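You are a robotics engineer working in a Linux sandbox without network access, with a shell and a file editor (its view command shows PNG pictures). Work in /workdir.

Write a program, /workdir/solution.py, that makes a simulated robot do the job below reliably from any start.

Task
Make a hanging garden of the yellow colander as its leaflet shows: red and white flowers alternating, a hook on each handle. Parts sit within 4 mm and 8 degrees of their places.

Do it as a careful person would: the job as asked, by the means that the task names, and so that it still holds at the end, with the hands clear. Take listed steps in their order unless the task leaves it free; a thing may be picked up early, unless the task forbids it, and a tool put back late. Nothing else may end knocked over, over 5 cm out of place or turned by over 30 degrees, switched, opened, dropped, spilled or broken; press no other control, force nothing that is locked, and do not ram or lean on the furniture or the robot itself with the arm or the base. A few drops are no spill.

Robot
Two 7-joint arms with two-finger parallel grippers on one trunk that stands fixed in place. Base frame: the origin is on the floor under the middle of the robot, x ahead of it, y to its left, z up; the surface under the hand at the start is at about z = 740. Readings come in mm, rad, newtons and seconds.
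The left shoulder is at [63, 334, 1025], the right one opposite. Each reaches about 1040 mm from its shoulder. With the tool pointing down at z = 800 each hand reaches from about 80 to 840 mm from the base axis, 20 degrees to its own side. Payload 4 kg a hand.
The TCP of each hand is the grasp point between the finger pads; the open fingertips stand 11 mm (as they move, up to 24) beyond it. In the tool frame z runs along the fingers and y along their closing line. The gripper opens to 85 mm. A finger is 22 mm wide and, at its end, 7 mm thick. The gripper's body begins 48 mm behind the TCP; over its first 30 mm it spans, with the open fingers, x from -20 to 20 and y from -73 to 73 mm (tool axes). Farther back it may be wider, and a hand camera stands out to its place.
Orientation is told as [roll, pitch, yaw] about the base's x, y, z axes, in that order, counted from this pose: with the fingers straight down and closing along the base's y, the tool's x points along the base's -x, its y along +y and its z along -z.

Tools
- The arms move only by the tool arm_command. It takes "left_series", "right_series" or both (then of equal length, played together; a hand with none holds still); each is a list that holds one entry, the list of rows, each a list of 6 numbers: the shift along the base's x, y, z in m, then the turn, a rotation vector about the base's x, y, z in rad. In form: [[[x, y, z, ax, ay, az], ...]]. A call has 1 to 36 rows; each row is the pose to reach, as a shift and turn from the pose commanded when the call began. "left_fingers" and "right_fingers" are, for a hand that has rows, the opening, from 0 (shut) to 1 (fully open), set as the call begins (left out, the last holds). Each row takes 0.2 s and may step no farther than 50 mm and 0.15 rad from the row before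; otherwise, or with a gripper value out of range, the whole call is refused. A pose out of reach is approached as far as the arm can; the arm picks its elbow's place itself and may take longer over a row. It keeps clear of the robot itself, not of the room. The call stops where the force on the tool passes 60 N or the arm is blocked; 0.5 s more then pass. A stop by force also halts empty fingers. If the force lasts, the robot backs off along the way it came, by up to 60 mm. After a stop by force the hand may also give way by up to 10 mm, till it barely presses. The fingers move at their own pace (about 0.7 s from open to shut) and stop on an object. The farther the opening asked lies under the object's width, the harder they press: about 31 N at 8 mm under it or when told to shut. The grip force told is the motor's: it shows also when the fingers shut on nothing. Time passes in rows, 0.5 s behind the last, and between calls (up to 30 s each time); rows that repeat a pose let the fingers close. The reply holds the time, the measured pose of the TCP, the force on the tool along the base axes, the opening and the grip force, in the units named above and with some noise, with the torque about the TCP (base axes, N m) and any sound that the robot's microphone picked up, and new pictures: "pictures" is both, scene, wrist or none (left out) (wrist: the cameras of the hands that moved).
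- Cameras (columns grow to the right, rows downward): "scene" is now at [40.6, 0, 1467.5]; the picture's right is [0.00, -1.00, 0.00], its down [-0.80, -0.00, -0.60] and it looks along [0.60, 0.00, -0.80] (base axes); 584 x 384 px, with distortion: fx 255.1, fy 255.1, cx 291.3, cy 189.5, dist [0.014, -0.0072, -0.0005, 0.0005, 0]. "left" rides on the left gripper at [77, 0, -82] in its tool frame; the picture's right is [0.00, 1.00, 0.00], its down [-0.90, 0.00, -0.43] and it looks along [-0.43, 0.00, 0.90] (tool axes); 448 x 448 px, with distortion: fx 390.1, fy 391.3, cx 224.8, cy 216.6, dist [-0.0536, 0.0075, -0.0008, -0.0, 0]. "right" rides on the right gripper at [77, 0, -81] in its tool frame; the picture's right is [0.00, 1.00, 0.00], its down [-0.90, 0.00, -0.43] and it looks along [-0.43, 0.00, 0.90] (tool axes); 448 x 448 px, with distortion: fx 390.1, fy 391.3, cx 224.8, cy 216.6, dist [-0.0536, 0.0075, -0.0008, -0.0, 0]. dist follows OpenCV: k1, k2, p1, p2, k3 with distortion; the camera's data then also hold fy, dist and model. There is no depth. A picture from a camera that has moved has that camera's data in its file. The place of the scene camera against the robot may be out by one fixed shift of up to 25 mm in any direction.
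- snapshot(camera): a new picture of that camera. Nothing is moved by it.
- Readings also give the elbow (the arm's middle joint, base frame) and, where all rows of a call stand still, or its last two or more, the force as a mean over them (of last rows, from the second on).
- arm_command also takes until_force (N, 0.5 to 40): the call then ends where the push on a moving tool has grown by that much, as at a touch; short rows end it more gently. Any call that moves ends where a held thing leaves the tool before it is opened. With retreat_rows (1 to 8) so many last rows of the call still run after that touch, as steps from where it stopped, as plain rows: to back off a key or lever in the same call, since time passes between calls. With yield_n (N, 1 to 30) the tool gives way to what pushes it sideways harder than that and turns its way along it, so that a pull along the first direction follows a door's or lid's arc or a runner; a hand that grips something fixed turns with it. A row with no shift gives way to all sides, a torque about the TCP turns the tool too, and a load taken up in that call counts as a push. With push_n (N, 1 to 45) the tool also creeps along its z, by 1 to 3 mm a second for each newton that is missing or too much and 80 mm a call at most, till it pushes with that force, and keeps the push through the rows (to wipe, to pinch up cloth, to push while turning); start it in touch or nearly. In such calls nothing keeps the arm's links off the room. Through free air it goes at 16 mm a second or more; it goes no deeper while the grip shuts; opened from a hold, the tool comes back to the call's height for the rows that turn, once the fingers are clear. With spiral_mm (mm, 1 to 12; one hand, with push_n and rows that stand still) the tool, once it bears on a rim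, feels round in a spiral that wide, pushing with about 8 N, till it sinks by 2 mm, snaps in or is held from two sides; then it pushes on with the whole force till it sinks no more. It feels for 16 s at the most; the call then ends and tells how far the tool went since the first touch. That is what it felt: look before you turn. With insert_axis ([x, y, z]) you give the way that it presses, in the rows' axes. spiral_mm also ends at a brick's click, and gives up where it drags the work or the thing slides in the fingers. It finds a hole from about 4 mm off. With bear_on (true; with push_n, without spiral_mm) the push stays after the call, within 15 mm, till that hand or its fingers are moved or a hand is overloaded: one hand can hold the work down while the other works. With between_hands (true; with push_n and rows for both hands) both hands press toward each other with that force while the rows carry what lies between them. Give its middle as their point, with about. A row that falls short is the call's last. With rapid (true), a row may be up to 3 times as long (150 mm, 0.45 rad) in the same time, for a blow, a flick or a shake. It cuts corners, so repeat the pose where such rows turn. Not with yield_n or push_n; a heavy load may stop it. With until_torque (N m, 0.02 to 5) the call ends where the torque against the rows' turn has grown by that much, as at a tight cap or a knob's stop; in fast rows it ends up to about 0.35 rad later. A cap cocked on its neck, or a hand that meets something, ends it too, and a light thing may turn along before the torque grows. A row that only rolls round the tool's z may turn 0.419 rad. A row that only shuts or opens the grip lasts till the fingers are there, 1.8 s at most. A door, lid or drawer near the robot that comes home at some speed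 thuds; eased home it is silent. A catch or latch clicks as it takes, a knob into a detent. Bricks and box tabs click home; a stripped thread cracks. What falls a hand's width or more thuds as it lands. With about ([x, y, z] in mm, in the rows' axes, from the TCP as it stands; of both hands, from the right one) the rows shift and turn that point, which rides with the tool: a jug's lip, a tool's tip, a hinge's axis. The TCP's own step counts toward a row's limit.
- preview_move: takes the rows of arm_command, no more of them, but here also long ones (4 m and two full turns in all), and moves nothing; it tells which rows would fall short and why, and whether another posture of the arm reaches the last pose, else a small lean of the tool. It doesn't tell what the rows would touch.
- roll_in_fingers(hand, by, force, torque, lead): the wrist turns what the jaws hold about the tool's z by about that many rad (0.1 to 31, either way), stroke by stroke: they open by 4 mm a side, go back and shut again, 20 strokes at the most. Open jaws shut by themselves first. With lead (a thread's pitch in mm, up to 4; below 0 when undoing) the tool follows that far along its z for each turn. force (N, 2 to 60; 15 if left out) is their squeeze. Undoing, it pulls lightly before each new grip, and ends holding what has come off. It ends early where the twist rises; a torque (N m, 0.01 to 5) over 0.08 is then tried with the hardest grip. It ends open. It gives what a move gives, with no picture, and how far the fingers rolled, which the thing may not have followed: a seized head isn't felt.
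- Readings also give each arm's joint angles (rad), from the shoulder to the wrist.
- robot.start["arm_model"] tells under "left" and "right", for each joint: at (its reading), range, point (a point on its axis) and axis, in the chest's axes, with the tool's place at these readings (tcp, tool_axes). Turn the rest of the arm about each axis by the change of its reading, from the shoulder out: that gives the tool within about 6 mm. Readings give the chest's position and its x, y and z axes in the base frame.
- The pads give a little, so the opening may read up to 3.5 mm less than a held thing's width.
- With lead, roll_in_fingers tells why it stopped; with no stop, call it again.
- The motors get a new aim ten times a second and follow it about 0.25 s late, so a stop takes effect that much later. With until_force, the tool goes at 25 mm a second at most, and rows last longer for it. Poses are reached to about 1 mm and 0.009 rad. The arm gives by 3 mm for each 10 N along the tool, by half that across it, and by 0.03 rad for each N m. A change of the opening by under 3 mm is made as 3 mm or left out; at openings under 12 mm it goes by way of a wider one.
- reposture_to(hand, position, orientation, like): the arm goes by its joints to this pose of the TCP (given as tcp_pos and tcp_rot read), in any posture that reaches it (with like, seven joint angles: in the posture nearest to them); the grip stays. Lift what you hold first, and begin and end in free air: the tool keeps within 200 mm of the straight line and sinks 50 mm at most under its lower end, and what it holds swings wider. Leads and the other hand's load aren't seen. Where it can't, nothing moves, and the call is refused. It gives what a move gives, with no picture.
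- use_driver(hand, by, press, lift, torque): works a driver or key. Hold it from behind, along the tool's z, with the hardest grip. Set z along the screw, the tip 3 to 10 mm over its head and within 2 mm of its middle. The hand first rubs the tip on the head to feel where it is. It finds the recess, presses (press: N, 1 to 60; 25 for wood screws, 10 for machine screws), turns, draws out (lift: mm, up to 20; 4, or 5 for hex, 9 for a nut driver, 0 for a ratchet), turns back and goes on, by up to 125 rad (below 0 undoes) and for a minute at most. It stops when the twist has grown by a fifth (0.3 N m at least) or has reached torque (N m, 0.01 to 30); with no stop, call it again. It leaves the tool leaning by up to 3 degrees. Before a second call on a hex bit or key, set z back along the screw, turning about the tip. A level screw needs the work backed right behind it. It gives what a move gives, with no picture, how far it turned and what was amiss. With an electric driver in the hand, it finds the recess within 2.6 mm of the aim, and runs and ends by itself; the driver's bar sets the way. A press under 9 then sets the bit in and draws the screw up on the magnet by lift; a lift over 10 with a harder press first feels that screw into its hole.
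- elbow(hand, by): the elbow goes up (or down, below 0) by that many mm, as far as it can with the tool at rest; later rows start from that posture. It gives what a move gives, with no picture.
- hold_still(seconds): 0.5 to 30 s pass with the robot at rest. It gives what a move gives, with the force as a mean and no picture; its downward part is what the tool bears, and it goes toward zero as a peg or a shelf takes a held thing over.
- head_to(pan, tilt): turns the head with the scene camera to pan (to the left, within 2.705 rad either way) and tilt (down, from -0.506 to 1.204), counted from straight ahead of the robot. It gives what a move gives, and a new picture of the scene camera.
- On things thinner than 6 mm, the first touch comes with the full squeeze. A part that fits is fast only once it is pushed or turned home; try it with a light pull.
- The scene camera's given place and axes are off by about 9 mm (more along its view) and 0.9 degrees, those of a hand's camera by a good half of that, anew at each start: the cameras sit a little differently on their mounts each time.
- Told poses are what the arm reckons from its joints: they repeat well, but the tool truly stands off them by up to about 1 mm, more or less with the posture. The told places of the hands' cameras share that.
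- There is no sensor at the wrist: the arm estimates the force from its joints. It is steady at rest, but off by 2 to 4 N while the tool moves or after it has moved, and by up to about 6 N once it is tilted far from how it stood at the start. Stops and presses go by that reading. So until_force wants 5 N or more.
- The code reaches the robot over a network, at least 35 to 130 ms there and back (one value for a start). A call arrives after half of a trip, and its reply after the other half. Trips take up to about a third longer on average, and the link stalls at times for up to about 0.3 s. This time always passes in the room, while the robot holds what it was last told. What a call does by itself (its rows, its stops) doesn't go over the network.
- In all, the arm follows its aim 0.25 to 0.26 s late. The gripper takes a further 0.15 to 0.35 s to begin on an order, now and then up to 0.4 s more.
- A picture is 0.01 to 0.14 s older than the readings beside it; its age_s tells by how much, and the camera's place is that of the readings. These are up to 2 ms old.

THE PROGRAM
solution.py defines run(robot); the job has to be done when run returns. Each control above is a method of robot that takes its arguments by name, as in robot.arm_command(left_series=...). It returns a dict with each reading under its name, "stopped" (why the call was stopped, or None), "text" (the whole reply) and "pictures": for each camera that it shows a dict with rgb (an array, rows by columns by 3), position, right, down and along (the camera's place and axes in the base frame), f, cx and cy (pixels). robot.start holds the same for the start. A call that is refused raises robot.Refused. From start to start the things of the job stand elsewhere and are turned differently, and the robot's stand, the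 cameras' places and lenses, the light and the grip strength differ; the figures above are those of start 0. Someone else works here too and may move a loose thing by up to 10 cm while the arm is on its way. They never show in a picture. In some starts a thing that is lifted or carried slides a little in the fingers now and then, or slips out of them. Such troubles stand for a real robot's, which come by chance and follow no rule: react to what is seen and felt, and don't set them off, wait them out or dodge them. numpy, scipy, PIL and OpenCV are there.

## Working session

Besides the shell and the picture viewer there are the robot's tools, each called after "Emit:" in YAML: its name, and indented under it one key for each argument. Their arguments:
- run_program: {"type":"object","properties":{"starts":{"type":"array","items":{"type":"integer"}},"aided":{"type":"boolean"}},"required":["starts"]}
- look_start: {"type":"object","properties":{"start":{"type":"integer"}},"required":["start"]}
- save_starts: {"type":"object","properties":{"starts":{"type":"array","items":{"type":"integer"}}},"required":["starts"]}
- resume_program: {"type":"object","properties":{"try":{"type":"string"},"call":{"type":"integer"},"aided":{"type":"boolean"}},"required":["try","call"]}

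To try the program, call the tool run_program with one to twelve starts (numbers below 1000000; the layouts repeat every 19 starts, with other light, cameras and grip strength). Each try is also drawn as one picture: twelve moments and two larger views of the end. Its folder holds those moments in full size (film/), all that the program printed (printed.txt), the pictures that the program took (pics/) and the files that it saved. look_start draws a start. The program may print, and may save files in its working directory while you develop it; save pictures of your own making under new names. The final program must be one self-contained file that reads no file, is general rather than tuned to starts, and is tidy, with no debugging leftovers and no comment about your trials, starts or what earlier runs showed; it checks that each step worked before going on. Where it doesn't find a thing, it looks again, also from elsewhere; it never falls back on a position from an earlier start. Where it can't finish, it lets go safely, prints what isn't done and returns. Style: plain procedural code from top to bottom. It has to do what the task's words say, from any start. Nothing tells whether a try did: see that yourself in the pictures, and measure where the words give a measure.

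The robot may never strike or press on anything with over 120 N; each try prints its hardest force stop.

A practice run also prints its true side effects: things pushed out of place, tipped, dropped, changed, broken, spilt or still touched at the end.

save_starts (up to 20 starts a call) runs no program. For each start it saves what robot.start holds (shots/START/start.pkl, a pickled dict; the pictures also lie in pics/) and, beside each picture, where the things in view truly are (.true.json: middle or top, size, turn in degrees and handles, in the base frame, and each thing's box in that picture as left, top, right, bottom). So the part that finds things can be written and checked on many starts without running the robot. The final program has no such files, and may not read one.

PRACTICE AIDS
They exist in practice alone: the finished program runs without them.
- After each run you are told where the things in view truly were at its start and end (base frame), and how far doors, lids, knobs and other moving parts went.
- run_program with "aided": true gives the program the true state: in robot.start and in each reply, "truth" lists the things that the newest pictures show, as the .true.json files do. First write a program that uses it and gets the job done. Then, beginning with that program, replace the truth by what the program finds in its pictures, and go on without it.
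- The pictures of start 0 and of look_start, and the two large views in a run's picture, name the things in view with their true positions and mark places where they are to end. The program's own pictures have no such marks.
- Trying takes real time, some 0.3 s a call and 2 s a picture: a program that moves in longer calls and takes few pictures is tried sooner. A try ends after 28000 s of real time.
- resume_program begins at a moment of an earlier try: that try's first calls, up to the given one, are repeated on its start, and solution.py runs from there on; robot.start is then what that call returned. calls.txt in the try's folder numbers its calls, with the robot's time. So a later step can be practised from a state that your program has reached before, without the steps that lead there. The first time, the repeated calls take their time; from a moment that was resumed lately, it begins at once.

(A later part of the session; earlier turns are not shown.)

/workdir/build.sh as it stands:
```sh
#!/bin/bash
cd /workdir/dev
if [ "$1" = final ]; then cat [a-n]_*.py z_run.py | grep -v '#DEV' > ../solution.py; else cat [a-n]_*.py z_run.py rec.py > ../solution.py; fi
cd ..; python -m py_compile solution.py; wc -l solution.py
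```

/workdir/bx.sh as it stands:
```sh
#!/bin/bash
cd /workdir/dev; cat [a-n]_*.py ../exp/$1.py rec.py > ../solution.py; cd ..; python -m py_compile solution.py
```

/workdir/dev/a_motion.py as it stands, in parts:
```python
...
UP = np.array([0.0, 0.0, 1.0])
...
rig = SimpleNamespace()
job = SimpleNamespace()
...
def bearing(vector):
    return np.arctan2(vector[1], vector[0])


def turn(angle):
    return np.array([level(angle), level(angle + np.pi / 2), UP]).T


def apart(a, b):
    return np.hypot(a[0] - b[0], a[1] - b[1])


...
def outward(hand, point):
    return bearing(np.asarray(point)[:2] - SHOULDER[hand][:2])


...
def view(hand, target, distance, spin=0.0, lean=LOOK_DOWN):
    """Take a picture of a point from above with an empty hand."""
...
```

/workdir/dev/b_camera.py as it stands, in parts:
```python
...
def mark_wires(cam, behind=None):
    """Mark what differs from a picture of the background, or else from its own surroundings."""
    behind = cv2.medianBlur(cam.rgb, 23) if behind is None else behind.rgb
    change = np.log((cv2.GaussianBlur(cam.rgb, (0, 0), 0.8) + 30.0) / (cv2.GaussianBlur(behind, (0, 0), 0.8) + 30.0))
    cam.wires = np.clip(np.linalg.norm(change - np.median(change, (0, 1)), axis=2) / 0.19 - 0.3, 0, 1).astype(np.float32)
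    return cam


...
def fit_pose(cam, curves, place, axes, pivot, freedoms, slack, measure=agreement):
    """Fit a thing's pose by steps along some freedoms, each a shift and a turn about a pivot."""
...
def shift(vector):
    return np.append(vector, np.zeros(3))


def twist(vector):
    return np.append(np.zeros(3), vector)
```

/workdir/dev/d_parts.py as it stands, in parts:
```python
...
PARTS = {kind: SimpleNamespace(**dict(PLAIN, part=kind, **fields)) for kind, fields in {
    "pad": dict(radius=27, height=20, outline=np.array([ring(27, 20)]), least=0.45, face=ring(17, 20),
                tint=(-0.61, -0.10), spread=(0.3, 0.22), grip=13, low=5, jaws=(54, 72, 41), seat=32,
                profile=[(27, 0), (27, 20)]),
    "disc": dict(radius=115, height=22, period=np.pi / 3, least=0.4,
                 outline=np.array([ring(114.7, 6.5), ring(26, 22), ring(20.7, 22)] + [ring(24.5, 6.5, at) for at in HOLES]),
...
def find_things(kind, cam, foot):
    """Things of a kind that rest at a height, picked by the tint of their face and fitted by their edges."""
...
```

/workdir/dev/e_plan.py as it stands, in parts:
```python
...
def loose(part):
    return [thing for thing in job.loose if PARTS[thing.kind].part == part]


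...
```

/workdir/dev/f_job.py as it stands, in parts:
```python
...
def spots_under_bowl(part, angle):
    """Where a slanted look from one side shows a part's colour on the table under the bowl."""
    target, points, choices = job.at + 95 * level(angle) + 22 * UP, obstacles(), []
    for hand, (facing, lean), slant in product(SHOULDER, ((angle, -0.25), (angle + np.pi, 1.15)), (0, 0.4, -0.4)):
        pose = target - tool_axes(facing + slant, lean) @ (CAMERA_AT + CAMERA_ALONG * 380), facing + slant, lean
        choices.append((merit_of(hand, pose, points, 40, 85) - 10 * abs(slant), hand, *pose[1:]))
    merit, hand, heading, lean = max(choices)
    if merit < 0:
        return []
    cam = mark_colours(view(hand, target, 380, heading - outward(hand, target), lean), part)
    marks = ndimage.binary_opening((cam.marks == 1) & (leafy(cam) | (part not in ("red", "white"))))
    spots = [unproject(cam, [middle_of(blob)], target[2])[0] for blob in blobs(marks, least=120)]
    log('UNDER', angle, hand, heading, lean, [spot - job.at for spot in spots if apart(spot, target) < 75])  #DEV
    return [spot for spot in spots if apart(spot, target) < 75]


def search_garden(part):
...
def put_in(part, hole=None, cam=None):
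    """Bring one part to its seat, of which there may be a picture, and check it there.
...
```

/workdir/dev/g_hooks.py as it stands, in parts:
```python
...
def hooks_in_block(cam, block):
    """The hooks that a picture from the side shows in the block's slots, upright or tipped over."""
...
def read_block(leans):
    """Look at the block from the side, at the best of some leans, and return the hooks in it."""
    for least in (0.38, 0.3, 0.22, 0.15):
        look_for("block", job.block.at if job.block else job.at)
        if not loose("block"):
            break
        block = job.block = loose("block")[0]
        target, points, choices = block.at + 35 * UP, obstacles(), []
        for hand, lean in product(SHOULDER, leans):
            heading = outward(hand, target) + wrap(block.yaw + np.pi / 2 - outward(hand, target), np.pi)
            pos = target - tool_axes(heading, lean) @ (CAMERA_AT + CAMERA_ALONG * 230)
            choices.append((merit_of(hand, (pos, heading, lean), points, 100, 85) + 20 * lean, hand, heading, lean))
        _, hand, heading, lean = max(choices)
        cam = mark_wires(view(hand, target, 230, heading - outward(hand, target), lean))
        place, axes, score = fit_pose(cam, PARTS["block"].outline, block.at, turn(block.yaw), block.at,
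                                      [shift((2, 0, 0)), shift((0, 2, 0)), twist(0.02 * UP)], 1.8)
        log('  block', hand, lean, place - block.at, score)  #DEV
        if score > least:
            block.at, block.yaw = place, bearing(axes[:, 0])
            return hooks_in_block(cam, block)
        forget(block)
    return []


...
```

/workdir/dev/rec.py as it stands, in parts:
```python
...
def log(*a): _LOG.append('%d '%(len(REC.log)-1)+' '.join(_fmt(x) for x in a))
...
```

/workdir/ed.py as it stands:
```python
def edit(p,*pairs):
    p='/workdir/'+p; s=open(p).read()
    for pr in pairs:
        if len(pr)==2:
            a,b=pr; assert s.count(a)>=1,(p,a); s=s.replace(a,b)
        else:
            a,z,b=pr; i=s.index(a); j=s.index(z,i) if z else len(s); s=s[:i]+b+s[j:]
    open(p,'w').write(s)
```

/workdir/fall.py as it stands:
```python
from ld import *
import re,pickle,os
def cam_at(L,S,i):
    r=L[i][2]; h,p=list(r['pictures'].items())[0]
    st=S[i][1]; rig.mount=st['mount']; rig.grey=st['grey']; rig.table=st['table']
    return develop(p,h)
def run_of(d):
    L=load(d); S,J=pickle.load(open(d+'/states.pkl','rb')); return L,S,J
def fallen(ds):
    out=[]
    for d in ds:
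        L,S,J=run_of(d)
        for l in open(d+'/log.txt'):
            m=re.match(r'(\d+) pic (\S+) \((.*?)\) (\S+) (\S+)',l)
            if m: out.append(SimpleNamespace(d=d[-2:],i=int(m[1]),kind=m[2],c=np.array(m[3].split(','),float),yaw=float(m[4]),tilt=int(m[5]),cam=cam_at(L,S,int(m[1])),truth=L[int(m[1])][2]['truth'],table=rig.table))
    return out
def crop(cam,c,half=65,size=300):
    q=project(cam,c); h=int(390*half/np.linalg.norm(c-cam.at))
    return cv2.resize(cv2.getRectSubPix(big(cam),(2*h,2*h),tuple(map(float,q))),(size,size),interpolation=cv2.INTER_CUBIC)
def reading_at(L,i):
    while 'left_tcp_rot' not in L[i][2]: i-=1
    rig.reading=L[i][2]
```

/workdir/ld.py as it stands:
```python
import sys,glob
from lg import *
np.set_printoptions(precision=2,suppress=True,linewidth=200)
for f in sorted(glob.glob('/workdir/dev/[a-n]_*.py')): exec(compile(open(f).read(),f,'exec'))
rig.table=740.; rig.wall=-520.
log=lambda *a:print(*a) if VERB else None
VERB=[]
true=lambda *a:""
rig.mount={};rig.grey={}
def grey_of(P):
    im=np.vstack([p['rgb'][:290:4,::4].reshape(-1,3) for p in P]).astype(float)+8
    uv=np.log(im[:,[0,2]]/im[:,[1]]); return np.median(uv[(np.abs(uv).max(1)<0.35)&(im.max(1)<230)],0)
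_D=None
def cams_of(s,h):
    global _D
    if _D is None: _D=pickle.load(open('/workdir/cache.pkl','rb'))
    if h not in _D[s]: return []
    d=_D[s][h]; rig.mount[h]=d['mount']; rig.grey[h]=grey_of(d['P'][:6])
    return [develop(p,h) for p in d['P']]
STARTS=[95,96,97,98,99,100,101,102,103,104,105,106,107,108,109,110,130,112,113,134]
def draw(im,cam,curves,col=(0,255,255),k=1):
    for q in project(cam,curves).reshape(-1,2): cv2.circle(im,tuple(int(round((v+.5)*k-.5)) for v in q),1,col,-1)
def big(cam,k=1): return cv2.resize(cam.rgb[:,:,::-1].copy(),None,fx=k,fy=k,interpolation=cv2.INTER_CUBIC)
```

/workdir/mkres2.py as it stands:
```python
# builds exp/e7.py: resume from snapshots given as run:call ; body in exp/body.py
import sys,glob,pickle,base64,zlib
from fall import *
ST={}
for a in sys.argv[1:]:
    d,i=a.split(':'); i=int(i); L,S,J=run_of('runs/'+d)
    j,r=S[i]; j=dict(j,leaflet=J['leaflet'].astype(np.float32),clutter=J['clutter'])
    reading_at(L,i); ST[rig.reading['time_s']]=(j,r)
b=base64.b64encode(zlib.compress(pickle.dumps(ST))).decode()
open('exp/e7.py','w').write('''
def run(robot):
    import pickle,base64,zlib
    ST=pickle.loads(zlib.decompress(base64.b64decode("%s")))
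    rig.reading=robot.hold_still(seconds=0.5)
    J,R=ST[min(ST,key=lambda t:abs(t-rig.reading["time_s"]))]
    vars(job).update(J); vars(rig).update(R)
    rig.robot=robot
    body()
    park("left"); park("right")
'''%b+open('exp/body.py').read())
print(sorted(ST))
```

```bash
cd /workdir; grep -n "  block \|looked\|stock" runs/046_start70/log.txt | cut -c1-420; python - <<'E'
from fall import *
L,S,J=run_of('runs/046_start70')
ks=[k for k in sorted(S) if len(S[k][0]['done'])==16]
for k in ks[:5]: print(k,[(t.kind,t.at.round(),round(t.yaw,2),round(t.score,2)) for t in S[k][0]['loose']],S[k][0]['at'])
E
```

```text
2:84 stock -734 ((block, [761.0 -348.0]), (red, [847.0 -340.0]), (white, [918.0 -481.0]), (white, [783.0 -514.0]), (pot, [704.0 -233.0]), (pot, [328.0 -144.0]), (pot, [602.0 -526.0]), (pot, [523.0 -540.0]), (pot, [561.0 -290.0]), (red, [631.0 -371.0]), (white, [416.0 -453.0]), (red, [521.0 -409.0]), (pot, [395.0 -336.0]), (stopper, [844.0 272.0]), (cup, [744.0 301.0]), (pad, [784.0 442.0]), (disc, [558.0 299.0])) 237
16:117   looked (left, 380.00, 10.00, -0.79, 0.44) ()
17:122   looked (right, 430, -70, 0, 0.44) ()
18:127   looked (left, 470, 150, 0, 0.44) ()
19:129   looked (left, 300, 200, -1.20, 0.30) ()
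20:134   looked (right, 300, -200, 1.20, 0.30) ()
21:136   looked (right, 430, -330, 0, 0.44) ()
22:138   looked (right, 640, -250, 0.70, 0.44) ()
23:143   looked (left, 640, 300, -0.70, 0.44) ()
24:149   looked (right, 760, -70, 0, 0.50) ()
25:155   looked (left, 780, 170, 0, 0.50) ()
26:158   looked (left, 470, 480, 0, 0.44) ()
27:162   looked (right, 780, -340, 0, 0.55) ()
28:164   looked (right, 440, -580, -1.50, 0.85) ()
29:168   looked (left, 780, 470, 0, 0.55) ()
30:173   looked (right, 780, -560, -0.90, 0.85) ()
132:430   looked (right, 521.55, -408.71, -0.17, 0.44) ((red, [847.6 -339.6], 0.69), (lying red, [569.2 -408.7], 0.59), (red, [631.0 -370.9], 0.78))
187:569   looked (right, 570.00, -410.00, -0.16, 0.44) ((red, [574.5 -408.1], 0.77))
225:664   block right 1.30 [-8.6 -8.6 0.0] 0.00
226:668   block right 1.30 [0.1 -1.0 0.0] 0.57
248:776   block right 1.30 [0.7 -0.1 0.0] 0.60
664 [('block', array([190., 364., 739.]), np.float64(1.57), np.float64(0.41)), ('block', array([ 762., -348.,  739.]), np.float64(1.57), np.float64(0.62))] [589.43 -20.62 739.25]
668 [('block', array([ 762., -348.,  739.]), np.float64(1.57), np.float64(0.62))] [589.43 -20.62 739.25]
676 [('block', array([ 763., -349.,  739.]), np.float64(1.58), np.float64(0.62))] [589.43 -20.62 739.25]
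697 [('block', array([ 763., -349.,  739.]), np.float64(1.58), np.float64(0.62))] [589.43 -20.62 739.25]
699 [('block', array([ 763., -349.,  739.]), np.float64(1.58), np.float64(0.62))] [589.43 -20.62 739.25]
```

```bash
cd /workdir; python - <<'E'
from ed import edit
edit('dev/g_hooks.py',
('block = job.block = loose("block")[0]','block = job.block = max(loose("block"), key=lambda thing: thing.score)'),
('''        _, hand, heading, lean = max(choices)
        cam = mark_wires(view(hand, target, 230, heading - outward(hand, target), lean))
        place, axes, score = fit_pose(cam, PARTS["block"].outline, block.at, turn(block.yaw), block.at,
                                      [shift((2, 0, 0)), shift((0, 2, 0)), twist(0.02 * UP)], 1.8)
        log('  block', hand, lean, place - block.at, score)  #DEV
        if score > least:
            block.at, block.yaw = place, bearing(axes[:, 0])
            return hooks_in_block(cam, block)
''','''        merit, hand, heading, lean = max(choices)
        if merit > 10:
            cam = mark_wires(view(hand, target, 230, heading - outward(hand, target), lean))
            place, axes, score = fit_pose(cam, PARTS["block"].outline, block.at, turn(block.yaw), block.at,
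                                          [shift((2, 0, 0)), shift((0, 2, 0)), twist(0.02 * UP)], 1.8)
            log('  block', hand, lean, place - block.at, score)  #DEV
            if score > least:
                block.at, block.yaw = place, bearing(axes[:, 0])
                return hooks_in_block(cam, block)
'''))
E
./build.sh
```

```text
2008 solution.py
```

Emit:
run_program:
  starts: [143]

```text
start 143: the program ran to its end; ended at 1350 s after 805 calls; force stops 0; side effects: none; picture: runs/067_start143/film.png
truly, at the start (base frame, mm): yellow colander middle [525.0, -62.0, 805.0], turned -180.0 degrees; blue cup stopper middle [462.0, 189.0, 756.0], turned -86.0 degrees; cork pot disc middle [811.0, 294.0, 751.0], turned 81.0 degrees; clay watering cup middle [558.0, 404.0, 780.0], turned -52.0 degrees; round drain pad middle [729.0, 49.0, 750.0], turned -70.0 degrees; white flower plug middle [664.0, -608.0, 788.0], turned 140.0 degrees; red flower plug middle [481.0, -244.0, 788.0], turned 99.0 degrees; little clay pot middle [516.0, -629.0, 767.0], turned 93.0 degrees; white flower plug middle [331.0, -315.0, 788.0], turned 147.0 degrees; little clay pot middle [591.0, -236.0, 767.0], turned -113.0 degrees; red flower plug middle [631.0, -400.0, 788.0], turned -105.0 degrees; little clay pot middle [460.0, -510.0, 767.0], turned 141.0 degrees; large steel hook middle [734.0, -283.0, 770.0], turned -103.0 degrees; little clay pot middle [545.0, -374.0, 767.0], turned 66.0 degrees; red flower plug middle [757.0, -543.0, 788.0], turned -103.0 degrees; little clay pot middle [754.0, -626.0, 767.0], turned 1.0 degrees
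truly, at the end (base frame, mm): yellow colander middle [525.0, -62.0, 805.0], turned -180.0 degrees; blue cup stopper middle [527.0, -63.0, 911.0], turned -138.0 degrees; cork pot disc middle [525.0, -63.0, 875.0], turned 0.0 degrees; clay watering cup middle [526.0, -63.0, 864.0], turned -178.0 degrees; white flower plug middle [593.0, -102.0, 882.0], turned 98.0 degrees; red flower plug middle [461.0, -24.0, 882.0], turned 59.0 degrees; little clay pot middle [592.0, -102.0, 857.0], turned 70.0 degrees; white flower plug middle [460.0, -101.0, 882.0], turned 76.0 degrees; little clay pot middle [460.0, -24.0, 857.0], turned 135.0 degrees; red flower plug middle [527.0, -140.0, 882.0], turned -27.0 degrees; little clay pot middle [526.0, 14.0, 857.0], turned -89.0 degrees; large steel hook middle [388.0, -62.0, 845.0], turned 180.0 degrees; little clay pot middle [526.0, -140.0, 857.0], turned 154.0 degrees; red flower plug middle [593.0, -25.0, 882.0], turned -51.0 degrees; little clay pot middle [459.0, -101.0, 857.0], turned -116.0 degrees; little clay pot middle [593.0, -24.0, 857.0], turned -40.0 degrees
The hanging garden is finished.
```

```bash
cd /workdir; grep -v "garden\|drain\|seated\|  close\|  seen\|  down\|  grip\|  held" runs/067_start143/log.txt | cut -c1-230 | sed -n 2,70p; diff <(head -425 runs/067_start143/calls.txt) runs/066_start143/calls.txt | head -8
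```

```text
84 stock -791 ((pot, [517.0 -625.0]), (pot, [753.0 -627.0]), (white, [664.0 -608.0]), (white, [842.0 -546.0]), (red, [757.0 -543.0]), (block, [726.0 -315.0]), (pot, [461.0 -512.0]), (red, [632.0 -401.0]), (red, [482.0 -244.0]), (w
84 pad None [729.7 50.0] left [340.0 320.0] 0.30 0.30 25.90 51.49 172.50
98 STOP arm_command stopped in row 4 (left hand): the held thing left the tool; the commanded pose is now the measured one
101   LOST pad 40.30
122   looked (left, 729.66, 49.98, -0.40, 0.44) ((pad, [730.0 49.3], 0.85))
122 pad None [730.0 49.3] left [340.0 290.0] 0.30 0.30 25.90 50.46 229.50
146 disc None [811.8 294.4] left [0.0 280.0] 0.30 0.30 25.90 50.10 262.40
167   disc in hand [0.3 -0.6 0.4] -2.69 0.33
173 cup None [558.8 403.6] left [60.0 290.0] 0.30 0.30 24.20 48.77 302.50
201 pot 0 [620.3 -518.9] right [340.0 30.0] 0.30 0.30 25.96 51.55 346.40
234 pot 5 [516.9 -625.0] right [330.0 310.0] 0.45 0.45 25.89 45.97 394.30
262 pot 1 [460.9 -511.5] right [340.0 110.0] 0.45 0.45 25.84 45.94 436.30
288 pot 4 [546.4 -374.3] right [350.0 80.0] 0.30 0.30 25.83 45.51 478.90
312 pot 2 [593.1 -236.0] right [90.0 340.0] 0.30 0.30 23.21 43.09 518.50
338 pot 3 [753.2 -626.9] right [310.0 30.0] 0.30 0.30 13.11 28.56 560.10
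353 STOP arm_command stopped in row 5 (right hand): the held thing left the tool; the commanded pose is now the measured one
356   LOST pot 46.10
373   looked (right, 753.18, -626.86, -0.40, 0.44) ((lying pot, [693.4 -676.1], 0.63))
373 ASIDE ((kind, white), (at, [652.2 -609.2 739.7]), (yaw, 0.45), (score, 0.81)) ((merit, 51.28), (take_merit, 25.84), (hand, right), (heading, 5.76), (lean, 0.30), (put_heading, 5.76), (put_lean, 0.30))
386   lay down [540.0 -500.0 819.9] 5.93 0.30
391   laid [-0.2 -0.1 -0.4] None
397   looked (right, 540.00, -500.00, -0.34, 0.44) ((white, [842.2 -545.9], 0.80), (white, [342.3 -316.0], 0.50), (white, [543.4 -501.5], 0.80))
397 lying pot 3 [693.4 -676.1] right [339.0 0.0] 0.85 -0.47 25.72 15.40 659.80
410 STOP arm_command stopped in row 4 (right hand): the held thing left the tool; the commanded pose is now the measured one
410   lay down [390.0 -500.0 795.8] 5.76 -0.47
414   LOST lying pot 46.40
420   looked (right, 390.00, -500.00, -0.48, 0.44) ()
422   looked (right, 440, -580, -1.50, 0.85) ((lying pot, [676.7 -669.5], 0.43))
422 lying pot 3 [676.7 -669.5] right [340.0 0.0] 0.85 -0.47 25.67 15.35 712.10
435   lay down [390.0 -500.0 795.8] 5.76 -0.47
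436 REFUSED right ([528.9 -582.8 1004.5], -0.43, 0.19) (-0.43, 0.52, 0.24, 1.67, 1.91, -0.32, -1.82) [-0.5 0.4 0.0 1.5 -0.0 1.1 0.1] it found no way there; nothing moved
437 REFUSED right ([390.0 -500.0 1004.7], -0.52, -0.47) (0.07, 0.53, 0.92, 1.49, 2.62, -1.16, -2.65) [-0.5 0.5 0.0 1.4 -0.0 1.7 -0.0] it found no way there; nothing moved
441   laid [-0.4 -0.1 0.3] stopped in row 12 (right hand): the force on the tool changed by as much as was asked; the commanded pose now lies on the row's line, as far along as the tool got
448   looked (right, 390.00, -500.00, -0.48, 0.44) ((pot, [384.6 -496.5], 0.82))
448 pot 3 [384.6 -496.5] right [30.0 30.0] 0.60 0.60 23.98 40.56 774.40
472 red 0 [757.8 -543.0] right [340.0 30.0] 0.30 0.30 25.90 50.53 816.00
483 STOP arm_command stopped in row 5 (right hand): the held thing left the tool; the commanded pose is now the measured one
500 white 5 [545.7 -502.3] right [340.0 300.0] 0.30 0.30 25.99 46.52 855.20
512 STOP arm_command stopped in row 5 (right hand): the held thing left the tool; the commanded pose is now the measured one
530 white 1 [842.6 -545.8] right [340.0 320.0] 0.45 0.45 25.84 44.38 898.40
542 STOP arm_command stopped in row 5 (right hand): the held thing left the tool; the commanded pose is now the measured one
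561 red 4 [632.3 -399.9] right [350.0 70.0] 0.30 0.30 25.90 49.11 944.20
573 STOP arm_command stopped in row 5 (right hand): the held thing left the tool; the commanded pose is now the measured one
588 red 2 [481.5 -244.0] right [30.0 350.0] 0.30 0.30 25.36 48.61 984.20
613 white 3 [331.7 -314.4] right [90.0 30.0] 0.60 0.60 22.98 41.43 1020.10
625 STOP arm_command stopped in row 5 (right hand): the held thing left the tool; the commanded pose is now the measured one
631 STOP reposture_to stopped (right hand): the held thing left the tool; the commanded pose is now the measured one
647 stopper None [463.3 189.0] left [340.0 290.0] 0.30 0.30 25.98 50.55 1075.10
685   block right 1.00 [-0.3 -1.3 0.0] 0.56
685   slot [0.3 -2.4 29.9] 0.04 (0.41, 0.32, 0.41, 0.32) 
685   slot [0.7 0.9 30.0] 0.00 (0.51, 0.39, 0.51, 0.39) 
685 hook 0 right 0.10 [-15.5 0.0 21.0] 1137.10
695   lift [0.2 0.3 0.5] None
697   hook grip 4.10
698   showing [491.0 -282.6 1103.3] (0.00, 0.20) ([480.0 -211.2 1069.4], -1.57, 1.45)
713   shown [-1.6 -0.0 1.1] [-0.0 -0.3 0.0] (0.60, 0.38) 
714   hanging right 0 25.18 0.00
722   handle [-0.5 2.1 0.0] 0.49 
726   handle [-0.3 -1.1 0.0] 0.20 
728   in None (0.80, 1.80, -0.70)
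729   in None (1.00, 1.70, -1.40)
730   in None (0.50, 1.10, -0.50)
736   handle [-0.7 -0.8 0.0] 0.48 
736   hung [0.0 -0.7 0.0] 0.48 
741   block right 1.15 [0.2 0.8 0.0] 0.67
741   slot [-0.9 -2.4 29.9] -0.01 (0.38, 0.17, 0.38, 0.19) 
741   slot [-16.4 2.7 24.4] -0.62 (0.24, 0.15, -0.05, -0.01) 
741 hook 1 right 0.00 [15.5 0.0 21.0] 1239.90
751   lift [-0.1 -0.1 0.3] None
6,425c6,422
< 6 20.0 s reposture_to
< 7 21.7 s reposture_to
< 8 21.8 s snapshot
< 9 27.6 s reposture_to
< 10 28.8 s arm_command
< 11 28.9 s snapshot
< 12 29.9 s arm_command
```

View /workdir/runs/067_start143/film.png

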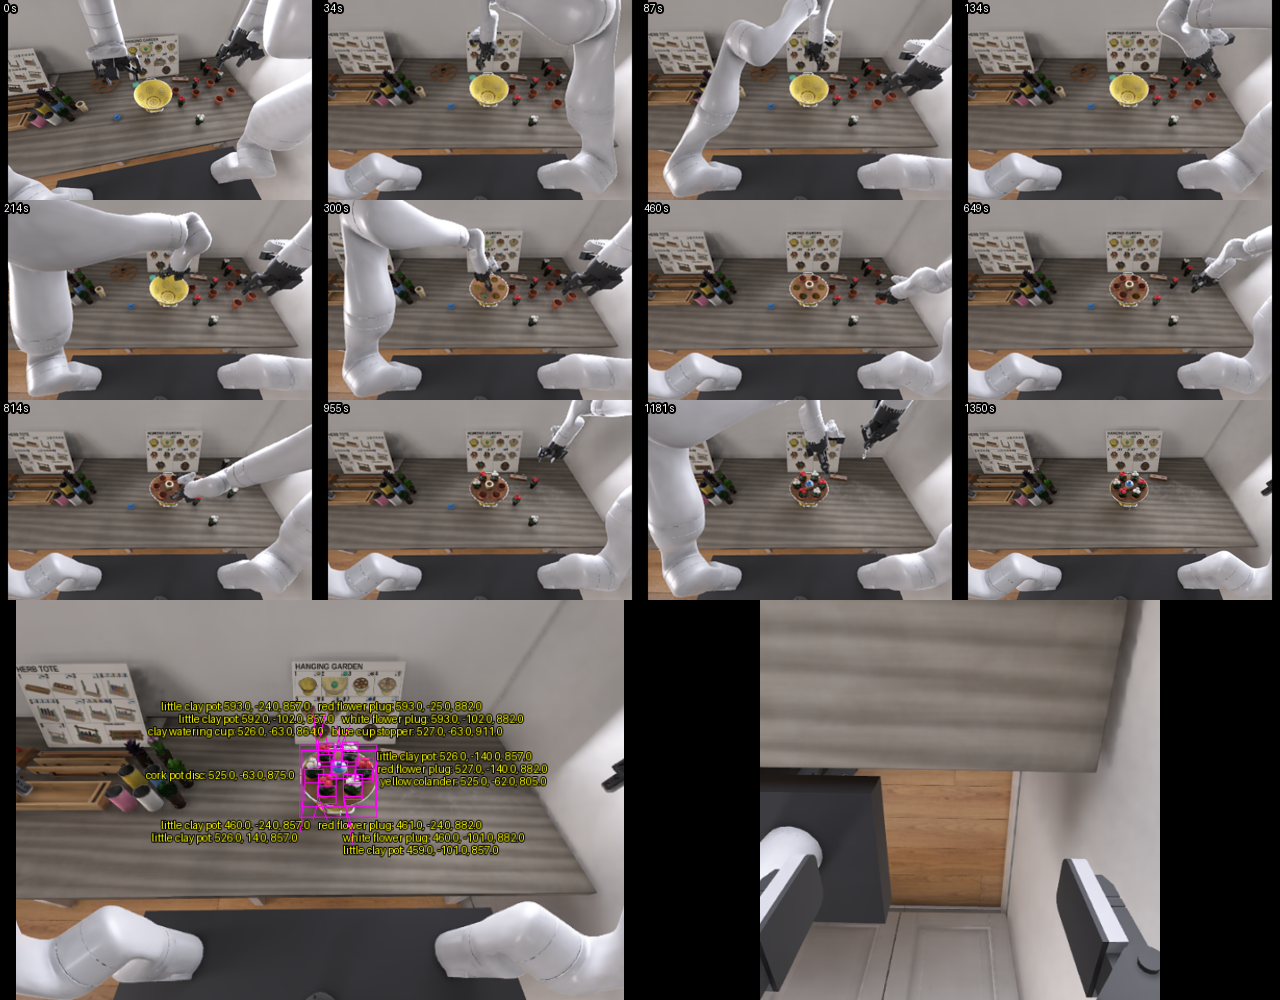

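```bash
cd /workdir; python - <<'E'
from fall import *
L,S,J=run_of('runs/067_start143')
for k in sorted(S):
    if 300<k<330: print(k,S[k][0]['done'][3:],S[k][1]['out'],S[k][0]['load'] is None)
E
cat > exp/body.py <<'E'
def body():
    job.done=[('pad',None),('disc',None),('cup',None)]+[('pot',k) for k in (0,5,1,4)]
    job.loose=[t for t in job.loose if t.kind!='pot']
    job.failures=[]; job.load=None; rig.out={'right'}
    try:
        for hole in (2,3):
            put_in('pot',hole); log('X done')
    except RuntimeError as e: log('X FAILED',e)
E
```

```text
304 [('pot', 0), ('pot', 5), ('pot', 1)] {'right'} False
306 [('pot', 0), ('pot', 5), ('pot', 1)] {'right'} False
312 [('pot', 0), ('pot', 5), ('pot', 1)] {'right'} True
317 [('pot', 0), ('pot', 5), ('pot', 1), ('pot', 4)] {'right'} True
319 [('pot', 0), ('pot', 5), ('pot', 1), ('pot', 4)] {'right'} True
327 [('pot', 0), ('pot', 5), ('pot', 1), ('pot', 4)] {'right'} False
```

```bash
cd /workdir; python mkres2.py 067_start143:317; ./bx.sh e7
```

```text
[525.6]
```

Emit:
resume_program:
  try: "066_start143"
  call: 348

```text
start 143: the program ran to its end; ended at 1215 s after 282 calls; force stops 0; side effects: none; picture: runs/068_start143/film.png
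truly, at the start (base frame, mm): yellow colander middle [525.0, -62.0, 805.0], turned -180.0 degrees; blue cup stopper middle [462.0, 189.0, 756.0], turned -86.0 degrees; cork pot disc middle [811.0, 294.0, 751.0], turned 81.0 degrees; clay watering cup middle [558.0, 404.0, 780.0], turned -52.0 degrees; round drain pad middle [729.0, 49.0, 750.0], turned -70.0 degrees; white flower plug middle [664.0, -608.0, 788.0], turned 140.0 degrees; red flower plug middle [481.0, -244.0, 788.0], turned 99.0 degrees; little clay pot middle [516.0, -629.0, 767.0], turned 93.0 degrees; white flower plug middle [331.0, -315.0, 788.0], turned 147.0 degrees; little clay pot middle [591.0, -236.0, 767.0], turned -113.0 degrees; red flower plug middle [631.0, -400.0, 788.0], turned -105.0 degrees; little clay pot middle [460.0, -510.0, 767.0], turned 141.0 degrees; large steel hook middle [734.0, -283.0, 770.0], turned -103.0 degrees; little clay pot middle [545.0, -374.0, 767.0], turned 66.0 degrees; red flower plug middle [757.0, -543.0, 788.0], turned -103.0 degrees; little clay pot middle [754.0, -626.0, 767.0], turned 1.0 degrees
truly, at the end (base frame, mm): yellow colander middle [525.0, -62.0, 805.0], turned -180.0 degrees; blue cup stopper middle [462.0, 189.0, 756.0], turned -86.0 degrees; cork pot disc middle [526.0, -61.0, 875.0], turned 60.0 degrees; clay watering cup middle [526.0, -62.0, 864.0], turned -151.0 degrees; white flower plug middle [544.0, -502.0, 788.0], turned 130.0 degrees; red flower plug middle [481.0, -244.0, 788.0], turned 99.0 degrees; little clay pot middle [592.0, -100.0, 857.0], turned 73.0 degrees; white flower plug middle [331.0, -315.0, 788.0], turned 147.0 degrees; little clay pot middle [458.0, -22.0, 857.0], turned 145.0 degrees; red flower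 plug middle [631.0, -400.0, 788.0], turned -105.0 degrees; little clay pot middle [526.0, 15.0, 857.0], turned -89.0 degrees; little clay pot middle [525.0, -140.0, 857.0], turned 153.0 degrees; red flower plug middle [757.0, -543.0, 788.0], turned -103.0 degrees; little clay pot middle [459.0, -100.0, 857.0], turned -43.0 degrees; little clay pot middle [593.0, -23.0, 857.0], turned -42.0 degrees; white flower plug middle [842.0, -546.0, 788.0], turned 128.0 degrees
```

```bash
cd /workdir; grep -v "garden\|drain\|seated\|  close\|  seen\|  down\|  grip\|  held" runs/068_start143/log.txt | cut -c1-250; cp final_066.py solution.py
```

```text
4   looked (right, 526.01, -62.17, 0.52, 0.44) ((lying pot, [628.9 -251.6], 0.60))
6   looked (right, 430, -70, 0, 0.44) ((lying pot, [629.0 -251.7], 0.63))
11   looked (left, 470, 150, 0, 0.44) ((lying pot, [629.0 -251.7], 0.63))
16   looked (right, 640, -250, 0.70, 0.44) ((lying pot, [630.1 -250.9], 0.77))
18   looked (right, 760, -70, 0, 0.50) ((lying pot, [630.1 -250.9], 0.77))
21   looked (right, 300, -200, 1.20, 0.30) ((lying pot, [630.1 -250.9], 0.77))
23   looked (right, 430, -330, 0, 0.44) ((lying pot, [629.7 -250.2], 0.56))
27   looked (left, 780, 170, 0, 0.50) ((lying pot, [629.7 -250.2], 0.56))
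30   looked (left, 300, 200, -1.20, 0.30) ((lying pot, [629.7 -250.2], 0.56))
35   looked (right, 780, -340, 0, 0.55) ((lying pot, [628.3 -249.5], 0.64))
40   looked (left, 640, 300, -0.70, 0.44) ((lying pot, [628.3 -249.5], 0.64))
44   looked (right, 440, -580, -1.50, 0.85) ((lying pot, [628.3 -249.5], 0.64))
47   looked (left, 470, 480, 0, 0.44) ((lying pot, [628.3 -249.5], 0.64))
51   looked (right, 780, -560, -0.90, 0.85) ((lying pot, [628.3 -249.5], 0.64))
56   looked (left, 780, 470, 0, 0.55) ((lying pot, [628.3 -249.5], 0.64))
71 UNDER 1.05 left 4.59 1.15 ()
77 UNDER 2.09 left 2.09 -0.25 ()
83 UNDER 3.14 left 3.14 -0.25 ()
91 UNDER 4.19 right 4.19 -0.25 ()
95 UNDER 5.24 right 4.84 -0.25 ()
107   stray pot [63.9 -37.9 79.8] 150.50 151.81 -72.10 0.00 
107 lying pot 2 [628.3 -249.5] right [344.0 0.0] -0.25 1.07 25.18 19.66 852.80
119   lay down [450.0 -440.0 785.6] 4.01 1.07
125   laid [0.0 0.0 0.6] stopped in row 12 (right hand): the force on the tool changed by as much as was asked; the commanded pose now lies on the row's line, as far along as the tool got
132   looked (right, 450.00, -440.00, -0.27, 0.44) ((pot, [448.3 -442.8], 0.83))
134   looked (right, 430, -330, 0, 0.44) ((pot, [448.4 -443.4], 0.77))
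136   looked (right, 440, -580, -1.50, 0.85) ((pot, [448.0 -442.0], 0.82))
138   looked (right, 640, -250, 0.70, 0.44) ((pot, [447.5 -443.2], 0.50))
141   looked (right, 300, -200, 1.20, 0.30) ((pot, [447.5 -443.2], 0.50))
144   looked (right, 780, -340, 0, 0.55) ((pot, [447.5 -443.2], 0.50))
146   looked (right, 780, -560, -0.90, 0.85) ((pot, [447.5 -443.2], 0.50), (lying pot, [697.3 -591.4], 0.42))
146 pot 2 [447.5 -443.2] right [340.0 340.0] 0.30 0.30 25.88 45.81 956.90
171 X done
171 ASIDE ((kind, white), (at, [660.6 -606.0 739.7]), (yaw, 0.69), (score, 0.73)) ((merit, 50.57), (take_merit, 25.48), (hand, right), (heading, 6.11), (lean, 0.30), (put_heading, 6.11), (put_lean, 0.30))
186   lay down [540.0 -500.0 819.4] 5.93 0.30
191   laid [0.4 -0.6 -1.1] None
197   looked (right, 540.00, -500.00, -0.34, 0.44) ((white, [841.7 -545.7], 0.71), (white, [342.4 -316.0], 0.47), (white, [544.1 -501.9], 0.81))
197 lying pot 3 [697.3 -591.4] right [350.0 0.0] 0.25 0.25 25.17 4.27 1038.30
209   lay down [480.0 -380.0 777.3] 4.54 0.25
215   laid [0.1 1.2 0.3] stopped in row 12 (right hand): the force on the tool changed by as much as was asked; the commanded pose now lies on the row's line, as far along as the tool got
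221   looked (right, 480.00, -380.00, -0.12, 0.44) ((lying pot, [479.2 -380.9], 0.60))
221 lying pot 3 [479.2 -380.9] right [82.0 0.0] -0.05 1.27 22.91 17.39 1092.00
233   lay down [360.0 280.0 785.7] 1.40 1.27
236 REFUSED right ([360.0 280.0 1038.7], 1.40, 1.27) (0.46, 0.22, -0.04, 1.99, -1.12, 0.69, 1.73) [0.9 0.5 0.0 2.0 0.7 -0.7 -0.4] it found no way there; nothing moved
240   laid [0.7 1.0 -0.2] stopped in row 13 (right hand): the force on the tool changed by as much as was asked; the commanded pose now lies on the row's line, as far along as the tool got
251   looked (left, 380.00, 280.00, -0.15, 0.44) ((pot, [362.1 288.5], 0.64))
251 pot 3 [362.1 288.5] left [60.0 30.0] 0.45 0.45 23.63 37.30 1163.10
277 X done
```

```bash
cd /workdir; sed -n 95,162p dev/d_parts.py; python - <<'E'
from fall import *
L,S,J=run_of('runs/068_start143')
job.leaflet=J['leaflet']; job.clutter=J['clutter']
ims=[]
for i in (35,44,51,136,146):
    vars(job).update(S[i][0]); cam=cam_at(L,S,i)
    for k in PARTS:
        if k!='hook' and (PARTS[k].part=='pot' or k=='white'):
            r=[(t.at[:2].round(),round(t.score,2)) for t in find_things(k,cam,rig.table) if apart(t.at,(690,-600))<70]
            if r: print(i,k,PARTS[k].least,r)
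    ims.append(crop(cam,np.array([700,-595,765.]),90,260))
cv2.imwrite('/tmp/a.png',np.hstack(ims))
E
```

```text
def coloured(cam, kind):
    return (np.abs(cam.tint - PARTS[kind].tint) < PARTS[kind].spread).all(2)


def leafy(cam):
    return (cam.tint[..., 0] < -0.2) & (cam.tint[..., 1] < -0.3)


def standing(curves, poses, foot):
    """Curves at poses given as x, y and, where it matters, yaw."""
    return posed(curves, np.c_[poses[:, :2], np.full(len(poses), foot)], poses[:, 2:].sum(1)[:, None] * UP)


def find_things(kind, cam, foot):
    """Things of a kind that rest at a height, picked by the tint of their face and fitted by their edges."""
    shape, mask = PARTS[kind], coloured(cam, kind)
    if kind.endswith("white"):
        reach = np.ones((int(26000 / (cam.at[2] - foot - 60)) | 1, 1))
        mask &= cv2.dilate(cv2.dilate(cv2.erode(leafy(cam).astype(np.uint8), None), reach), reach.T) > 0
    cell = 6.0 if shape.radius > 50 else 3.0
    spots = unproject(cam, np.vstack([np.argwhere(mask)[::5, ::-1], [[224, 224]]]), foot + shape.face[0, 2])[:, :2]
    spots = np.unique(np.round(spots[np.linalg.norm(spots - cam.at[:2], axis=1) < 900] / cell), axis=0) * cell
    poses = np.vstack([np.c_[spots - (turn(yaw) @ shape.face[0])[:2], np.full(len(spots), yaw)]
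                       for yaw in np.arange(0, shape.period + 0.01, 0.8 / cell)])[:, :3 if shape.period else 2]

    def mean_at(image, points):
        return sample(image, project(cam, standing(points, poses, foot))).mean(1) if len(poses) else np.zeros(0)

    poses = poses[mean_at(mask, shape.face[1::5]) > 0.5]
    poses = poses[mean_at(mask, shape.face) > 0.7]
    if shape.dark is not None:
        poses = poses[mean_at(cam.bright, shape.face) > 1.3 * mean_at(cam.bright, shape.dark)]
    if kind in ("lying red", "lying white"):
        poses = poses[mean_at(leafy(cam), shape.dark) > 0.3]
    found = []
    scores = agreement(cam, standing(shape.outline, poses, foot), cell / 2) if len(poses) else []
    while len(poses) and scores.max() > 0.45 * shape.least:
        near = np.linalg.norm(poses[:, :2] - poses[scores.argmax(), :2], axis=1) < 1.5 * shape.radius
        starts = poses[near][np.argsort(-scores[near])[:12 if shape.fallen else 1:2]]
        pose, score = max((fit_edges([cam], lambda p: standing(shape.outline, p, foot), start,
                                     [cell / 2, cell / 2, 0.3 / cell][:len(start)], cell / 3) for start in starts),
                          key=lambda fit: fit[1])
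        known = any(old.kind == kind and apart(old.at, pose) < 6 for old in job.loose)
        if score > shape.least * (0.7 if known else 1):
            found.append(SimpleNamespace(kind=kind, at=np.array([*pose[:2], foot]), yaw=pose[2:].sum(), score=score))
        poses, scores = poses[~near], scores[~near]
    return found


def leaflet_points(across, heights):
    """Points on the leaflet's sloping board, from the middle of its foot."""
    return np.stack(np.broadcast_arrays(0.56 * np.asarray(heights), across, heights), -1)


def find_leaflet(cam):
    """Points all over the leaflet's stand, or None if it is not in the picture."""
    corners = leaflet_points([-211, -211, 0, 211, 211, 0, -211], [0, 266, 266, 266, 0, 0, 0])
    curves = np.vstack([lines(corners), lines(leaflet_points(0, [10, 240]))]
                       + [lines(leaflet_points([-202, 0, 202], height)) for height in (85, 163, 240)])
    poses = lattice(np.arange(640, 900, 8), np.arange(-400, 500, 12), np.arange(-0.3, 0.31, 0.05))
    scores = agreement(cam, standing(curves[:, ::2], poses, rig.table), 4)
    pose, score = max((fit_edges([cam], lambda p: standing(curves, p, rig.table), start, [3, 5, 0.02], 2.5)
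                       for start in poses[np.argsort(-scores)[:60:4]]), key=lambda fit: fit[1])
    if score < 0.3:
        return None
    board = leaflet_points(*lattice(np.linspace(-212, 212, 31), np.linspace(0, 266, 23)).T)
    sides = lattice(np.linspace(0, 196, 15), [-212, 212], np.linspace(0, 266, 20))
    return standing(np.vstack([board, sides[sides[:, 0] >= 0.56 * sides[:, 2]]]), pose[None], rig.table)[0]
44 white 0.4 [(array([ 662., -607.]), np.float64(0.65))]
51 white 0.4 [(array([ 661., -607.]), np.float64(0.73))]
136 white 0.4 [(array([ 662., -607.]), np.float64(0.66))]
146 white 0.4 [(array([ 661., -606.]), np.float64(0.73))]
146 lying pot 0.42 [(array([ 697., -591.]), np.float64(0.42))]
```

View /tmp/a.png

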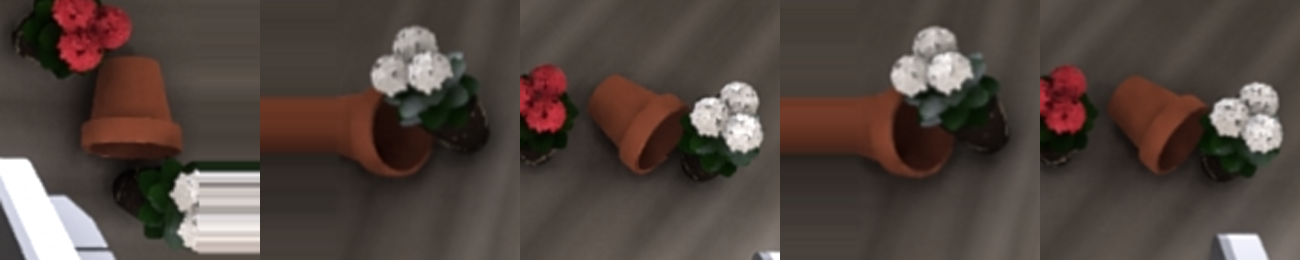

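```bash
cd /workdir; sed -n 1,94p dev/d_parts.py; grep -n "def blobs" -A12 dev/*.py | cut -c1-160;  grep -n "def middle_of" -A5 dev/*.py; sed -n '/^197 lying/,/^209/p' runs/068_start143/log.txt; sed -n '/^397 lying/,/^435/p' runs/067_start143/log.txt | cut -c1-150
```

```text
# ---------------------------------------------------------------- the parts, and finding them

def rectangle(half_length, half_width, height, middle=0.0):
    return lines(np.array([(middle + x * half_length, y * half_width, height)
                           for x, y in ((1, 1), (-1, 1), (-1, -1), (1, -1), (1, 1))]), 24)


def thrice(points):
    return np.array([points @ turn(k * 2 * np.pi / 3).T for k in range(3)])


# Seen from above, a part has an outline of edges and a face of its tint, maybe beside darker spots.
# It is gripped at the height "grip" with the fingertips no lower than "low"; "jaws" are its width,
# the opening to come with and the opening to ask for. Its foot ends "seat" over the table.
HOLES = np.array([77.5 * level(np.pi / 6 + k * np.pi / 3) for k in range(6)])
FLOWER = dict(radius=25, height=96, period=2 * np.pi / 3, least=0.4, grip=70, low=55, jaws=(46, 64, 44), seat=94,
              outline=thrice(ring(12.1, 87, (11.7, 0), 42)[np.r_[-12:12]]),
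              face=thrice(ring(6, 90, (12, 0), 8)).reshape(-1, 3),
              profile=[(13, 0), (19.5, 46), (23.5, 52), (23.5, 70), (20, 96)])
PLAIN = dict(period=0.0, dark=None, fallen=None, profile=None)
NEEDED = {"pad": 1, "disc": 1, "cup": 1, "pot": 6, "red": 3, "white": 3, "stopper": 1, "block": 1}
PARTS = {kind: SimpleNamespace(**dict(PLAIN, part=kind, **fields)) for kind, fields in {
    "pad": dict(radius=27, height=20, outline=np.array([ring(27, 20)]), least=0.45, face=ring(17, 20),
                tint=(-0.61, -0.10), spread=(0.3, 0.22), grip=13, low=5, jaws=(54, 72, 41), seat=32,
                profile=[(27, 0), (27, 20)]),
    "disc": dict(radius=115, height=22, period=np.pi / 3, least=0.4,
                 outline=np.array([ring(114.7, 6.5), ring(26, 22), ring(20.7, 22)] + [ring(24.5, 6.5, at) for at in HOLES]),
                 face=np.vstack([ring(42, 6.5, count=12), ring(108, 6.5, count=12)]), tint=(0.25, -0.24),
                 spread=(0.13, 0.13), grip=18, low=9, jaws=(52, 72, 44), seat=124),
    "cup": dict(radius=25, height=80, outline=np.array([ring(25, 80), ring(15.8, 80)]), least=0.52, face=ring(20.3, 80),
                dark=ring(9, 80, count=8), tint=(0.03, -0.08), spread=(0.1, 0.14), grip=73, low=63, jaws=(50, 68, 41),
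                seat=84, profile=[(19.5, 0), (19.5, 62), (25, 63), (25, 80)]),
    "pot": dict(radius=28, height=54, outline=np.array([ring(28.2, 54), ring(23.7, 54)]), least=0.45, face=ring(25, 54),
                tint=(0.5, -0.18), spread=(0.17, 0.14), grip=51, low=41, jaws=(55, 72, 46), seat=90,
                profile=[(17, 0), (23.5, 38), (28, 39), (28, 54)]),
    "red": dict(FLOWER, tint=(1.15, 0.26), spread=(0.45, 0.3)),
    "white": dict(FLOWER, tint=(-0.03, 0.04), spread=(0.14, 0.16), dark=thrice(ring(2, 74, (-20, 0), 3)).reshape(-1, 3)),
    "stopper": dict(radius=24, height=33, outline=np.array([ring(23.3, 11), ring(7.8, 33)]), least=0.38, face=ring(15, 11),
                    tint=(-0.47, 0.42), spread=(0.3, 0.22), grip=25, low=14, jaws=(16, 40, 8), seat=155,
                    profile=[(15, 0), (23.3, 9), (22, 12), (8, 13), (8, 33)]),
    "block": dict(radius=67, height=57, period=np.pi, least=0.38, face=lattice(np.linspace(-55, 55, 8), [-11, 11], [24]),
                  outline=np.vstack([rectangle(65, 18, 24)] + [rectangle(13, 2.7, 24, slot)[::2] for slot in (32.5, -32.5)]),
                  tint=(0.3, -0.3), spread=(0.19, 0.25)),
}.items()}


def flanks(*corners):
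    """Both flanks of a round part between pairs of (radius, height) corners."""
    return np.array([lines(np.array([(0, side * r, z) for r, z in pair]), 24)[0] for pair in corners for side in (1, -1)])


def arch(radius, height):
    return ring(radius, height, count=48)[None, 12:36]


def body_of(kind):
    """Points spread evenly over the side of a round part that stands at the origin."""
    radii, heights = np.transpose(PARTS[kind].profile)
    levels = np.linspace(0, heights[-1], int(heights[-1]) // 3 + 1)
    return np.vstack([ring(np.interp(z, heights, radii), z, count=17) for z in levels])


def add_fallen(name, kind, tilt, held, outline, face, dark, least):
    """Enter a way in which a part comes to rest after a fall: tilted toward x, with its height "held" over the origin."""
    axes = Rotation.from_rotvec([0, tilt, 0]).as_matrix()
    foot = -np.array([held * np.sin(tilt), 0, (body_of(kind) @ axes.T)[:, 2].min()])
    body, outline, face, dark = (None if points is None else points @ axes.T + foot
                                 for points in (body_of(kind), outline, face, dark))
    grip = foot[2] + held * np.cos(tilt)
    PARTS[name] = SimpleNamespace(**dict(
        vars(PARTS[kind]), fallen=SimpleNamespace(tilt=tilt, body=body), period=2 * np.pi, height=body[:, 2].max(),
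        outline=outline, face=face, dark=dark, least=least, grip=grip, low=max(grip - 13, 3)))


add_fallen("lying cup", "cup", 1.48, 70,
           np.vstack([flanks([(19.5, 2), (19.5, 60)], [(25, 63), (25, 80)]), arch(19, 0), arch(25, 80)]),
           lattice([-12], [-9, 0, 9], np.linspace(8, 72, 6)), lattice([0], [-30, 30], [10, 30, 50]), 0.47)
add_fallen("lying pot", "pot", 1.32, 44,
           np.vstack([flanks([(17, 0), (23.5, 38)], [(28, 41), (28, 54)]), arch(17, 0), arch(28, 54)]),
           lattice([-10], [-10, 0, 10], np.linspace(8, 48, 6)), None, 0.42)
add_fallen("upturned pot", "pot", np.pi, 47, np.array([ring(17, 0), ring(28, 40)]),
           np.vstack([ring(11, 0, count=12), ring(23, 40, count=12)]), None, 0.5)
add_fallen("lying stopper", "stopper", 2.27, 10, np.array([ring(23.3, 9), ring(15, 0)]), ring(10, 0), None, 0.38)
PARTS["lying stopper"].jaws = (47, 64, 38)
BLOOMS = [ring(9.5, 0, (87, side * 11), 36)[:, [2, 1, 0]] - (7, 0, 0) for side in (1, -1)]
for colour in ("red", "white"):
    add_fallen("lying " + colour, colour, 1.38, 48,
               np.vstack([flanks([(13, 2), (19.5, 44)]), arch(13, 0), [BLOOMS[0][np.r_[-5:19]], BLOOMS[1][np.r_[-18:6]]]]),
               lattice([-8], [-14, -11, -8, 8, 11, 14], [84, 87, 90]), lattice([-12], [-9, 0, 9], [55, 65]), 0.3)
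    PARTS["lying " + colour].jaws = (45, 64, 41)


dev/b_camera.py:57:def blobs(mask, least=1):
dev/b_camera.py-58-    """Masks of the connected parts of a mask, the largest first."""
dev/b_camera.py-59-    count, labels, stats, _ = cv2.connectedComponentsWithStats(mask.astype(np.uint8))
dev/b_camera.py-60-    order = sorted(range(1, count), key=lambda i: -stats[i, 4])
dev/b_camera.py-61-    return [labels == i for i in order if stats[i, 4] >= least]
dev/b_camera.py-62-
dev/b_camera.py-63-
dev/b_camera.py-64-def middle_of(mask):
dev/b_camera.py-65-    return np.argwhere(mask).mean(0)[::-1]
dev/b_camera.py-66-
dev/b_camera.py-67-
dev/b_camera.py-68-def ring(radius, height, centre=(0.0, 0.0), count=24):
dev/b_camera.py-69-    angles = np.arange(count) * 2 * np.pi / count
dev/b_camera.py:64:def middle_of(mask):
dev/b_camera.py-65-    return np.argwhere(mask).mean(0)[::-1]
dev/b_camera.py-66-
dev/b_camera.py-67-
dev/b_camera.py-68-def ring(radius, height, centre=(0.0, 0.0), count=24):
dev/b_camera.py-69-    angles = np.arange(count) * 2 * np.pi / count
197 lying pot 3 [697.3 -591.4] right [350.0 0.0] 0.25 0.25 25.17 4.27 1038.30
202   seen ([1.4 -1.8 0.0], 0.61)
204   close [0.2 0.0 0.0] 0.59 
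208   grip 56.30 20.10 [-0.2 0.4 -0.3]
209   lay down [480.0 -380.0 777.3] 4.54 0.25
397 lying pot 3 [693.4 -676.1] right [339.0 0.0] 0.85 -0.47 25.72 15.40 659.80
403   seen ([0.2 0.8 0.0], 0.60)
405   close [0.2 0.0 0.0] 0.48 
409   grip 56.00 18.80 [0.1 0.0 -0.2]
410 STOP arm_command stopped in row 4 (right hand): the held thing left the tool; the commanded pose is now the measured one
410   lay down [390.0 -500.0 795.8] 5.76 -0.47
414   held 0 False 
414   LOST lying pot 46.40
420   looked (right, 390.00, -500.00, -0.48, 0.44) ()
422   looked (right, 440, -580, -1.50, 0.85) ((lying pot, [676.7 -669.5], 0.43))
422 lying pot 3 [676.7 -669.5] right [340.0 0.0] 0.85 -0.47 25.67 15.35 712.10
428   seen ([0.0 -0.5 0.0], 0.56)
430   close [0.3 0.4 0.0] 0.48 
434   grip 56.00 18.80 [0.1 0.7 -0.1]
435   lay down [390.0 -500.0 795.8] 5.76 -0.47
```

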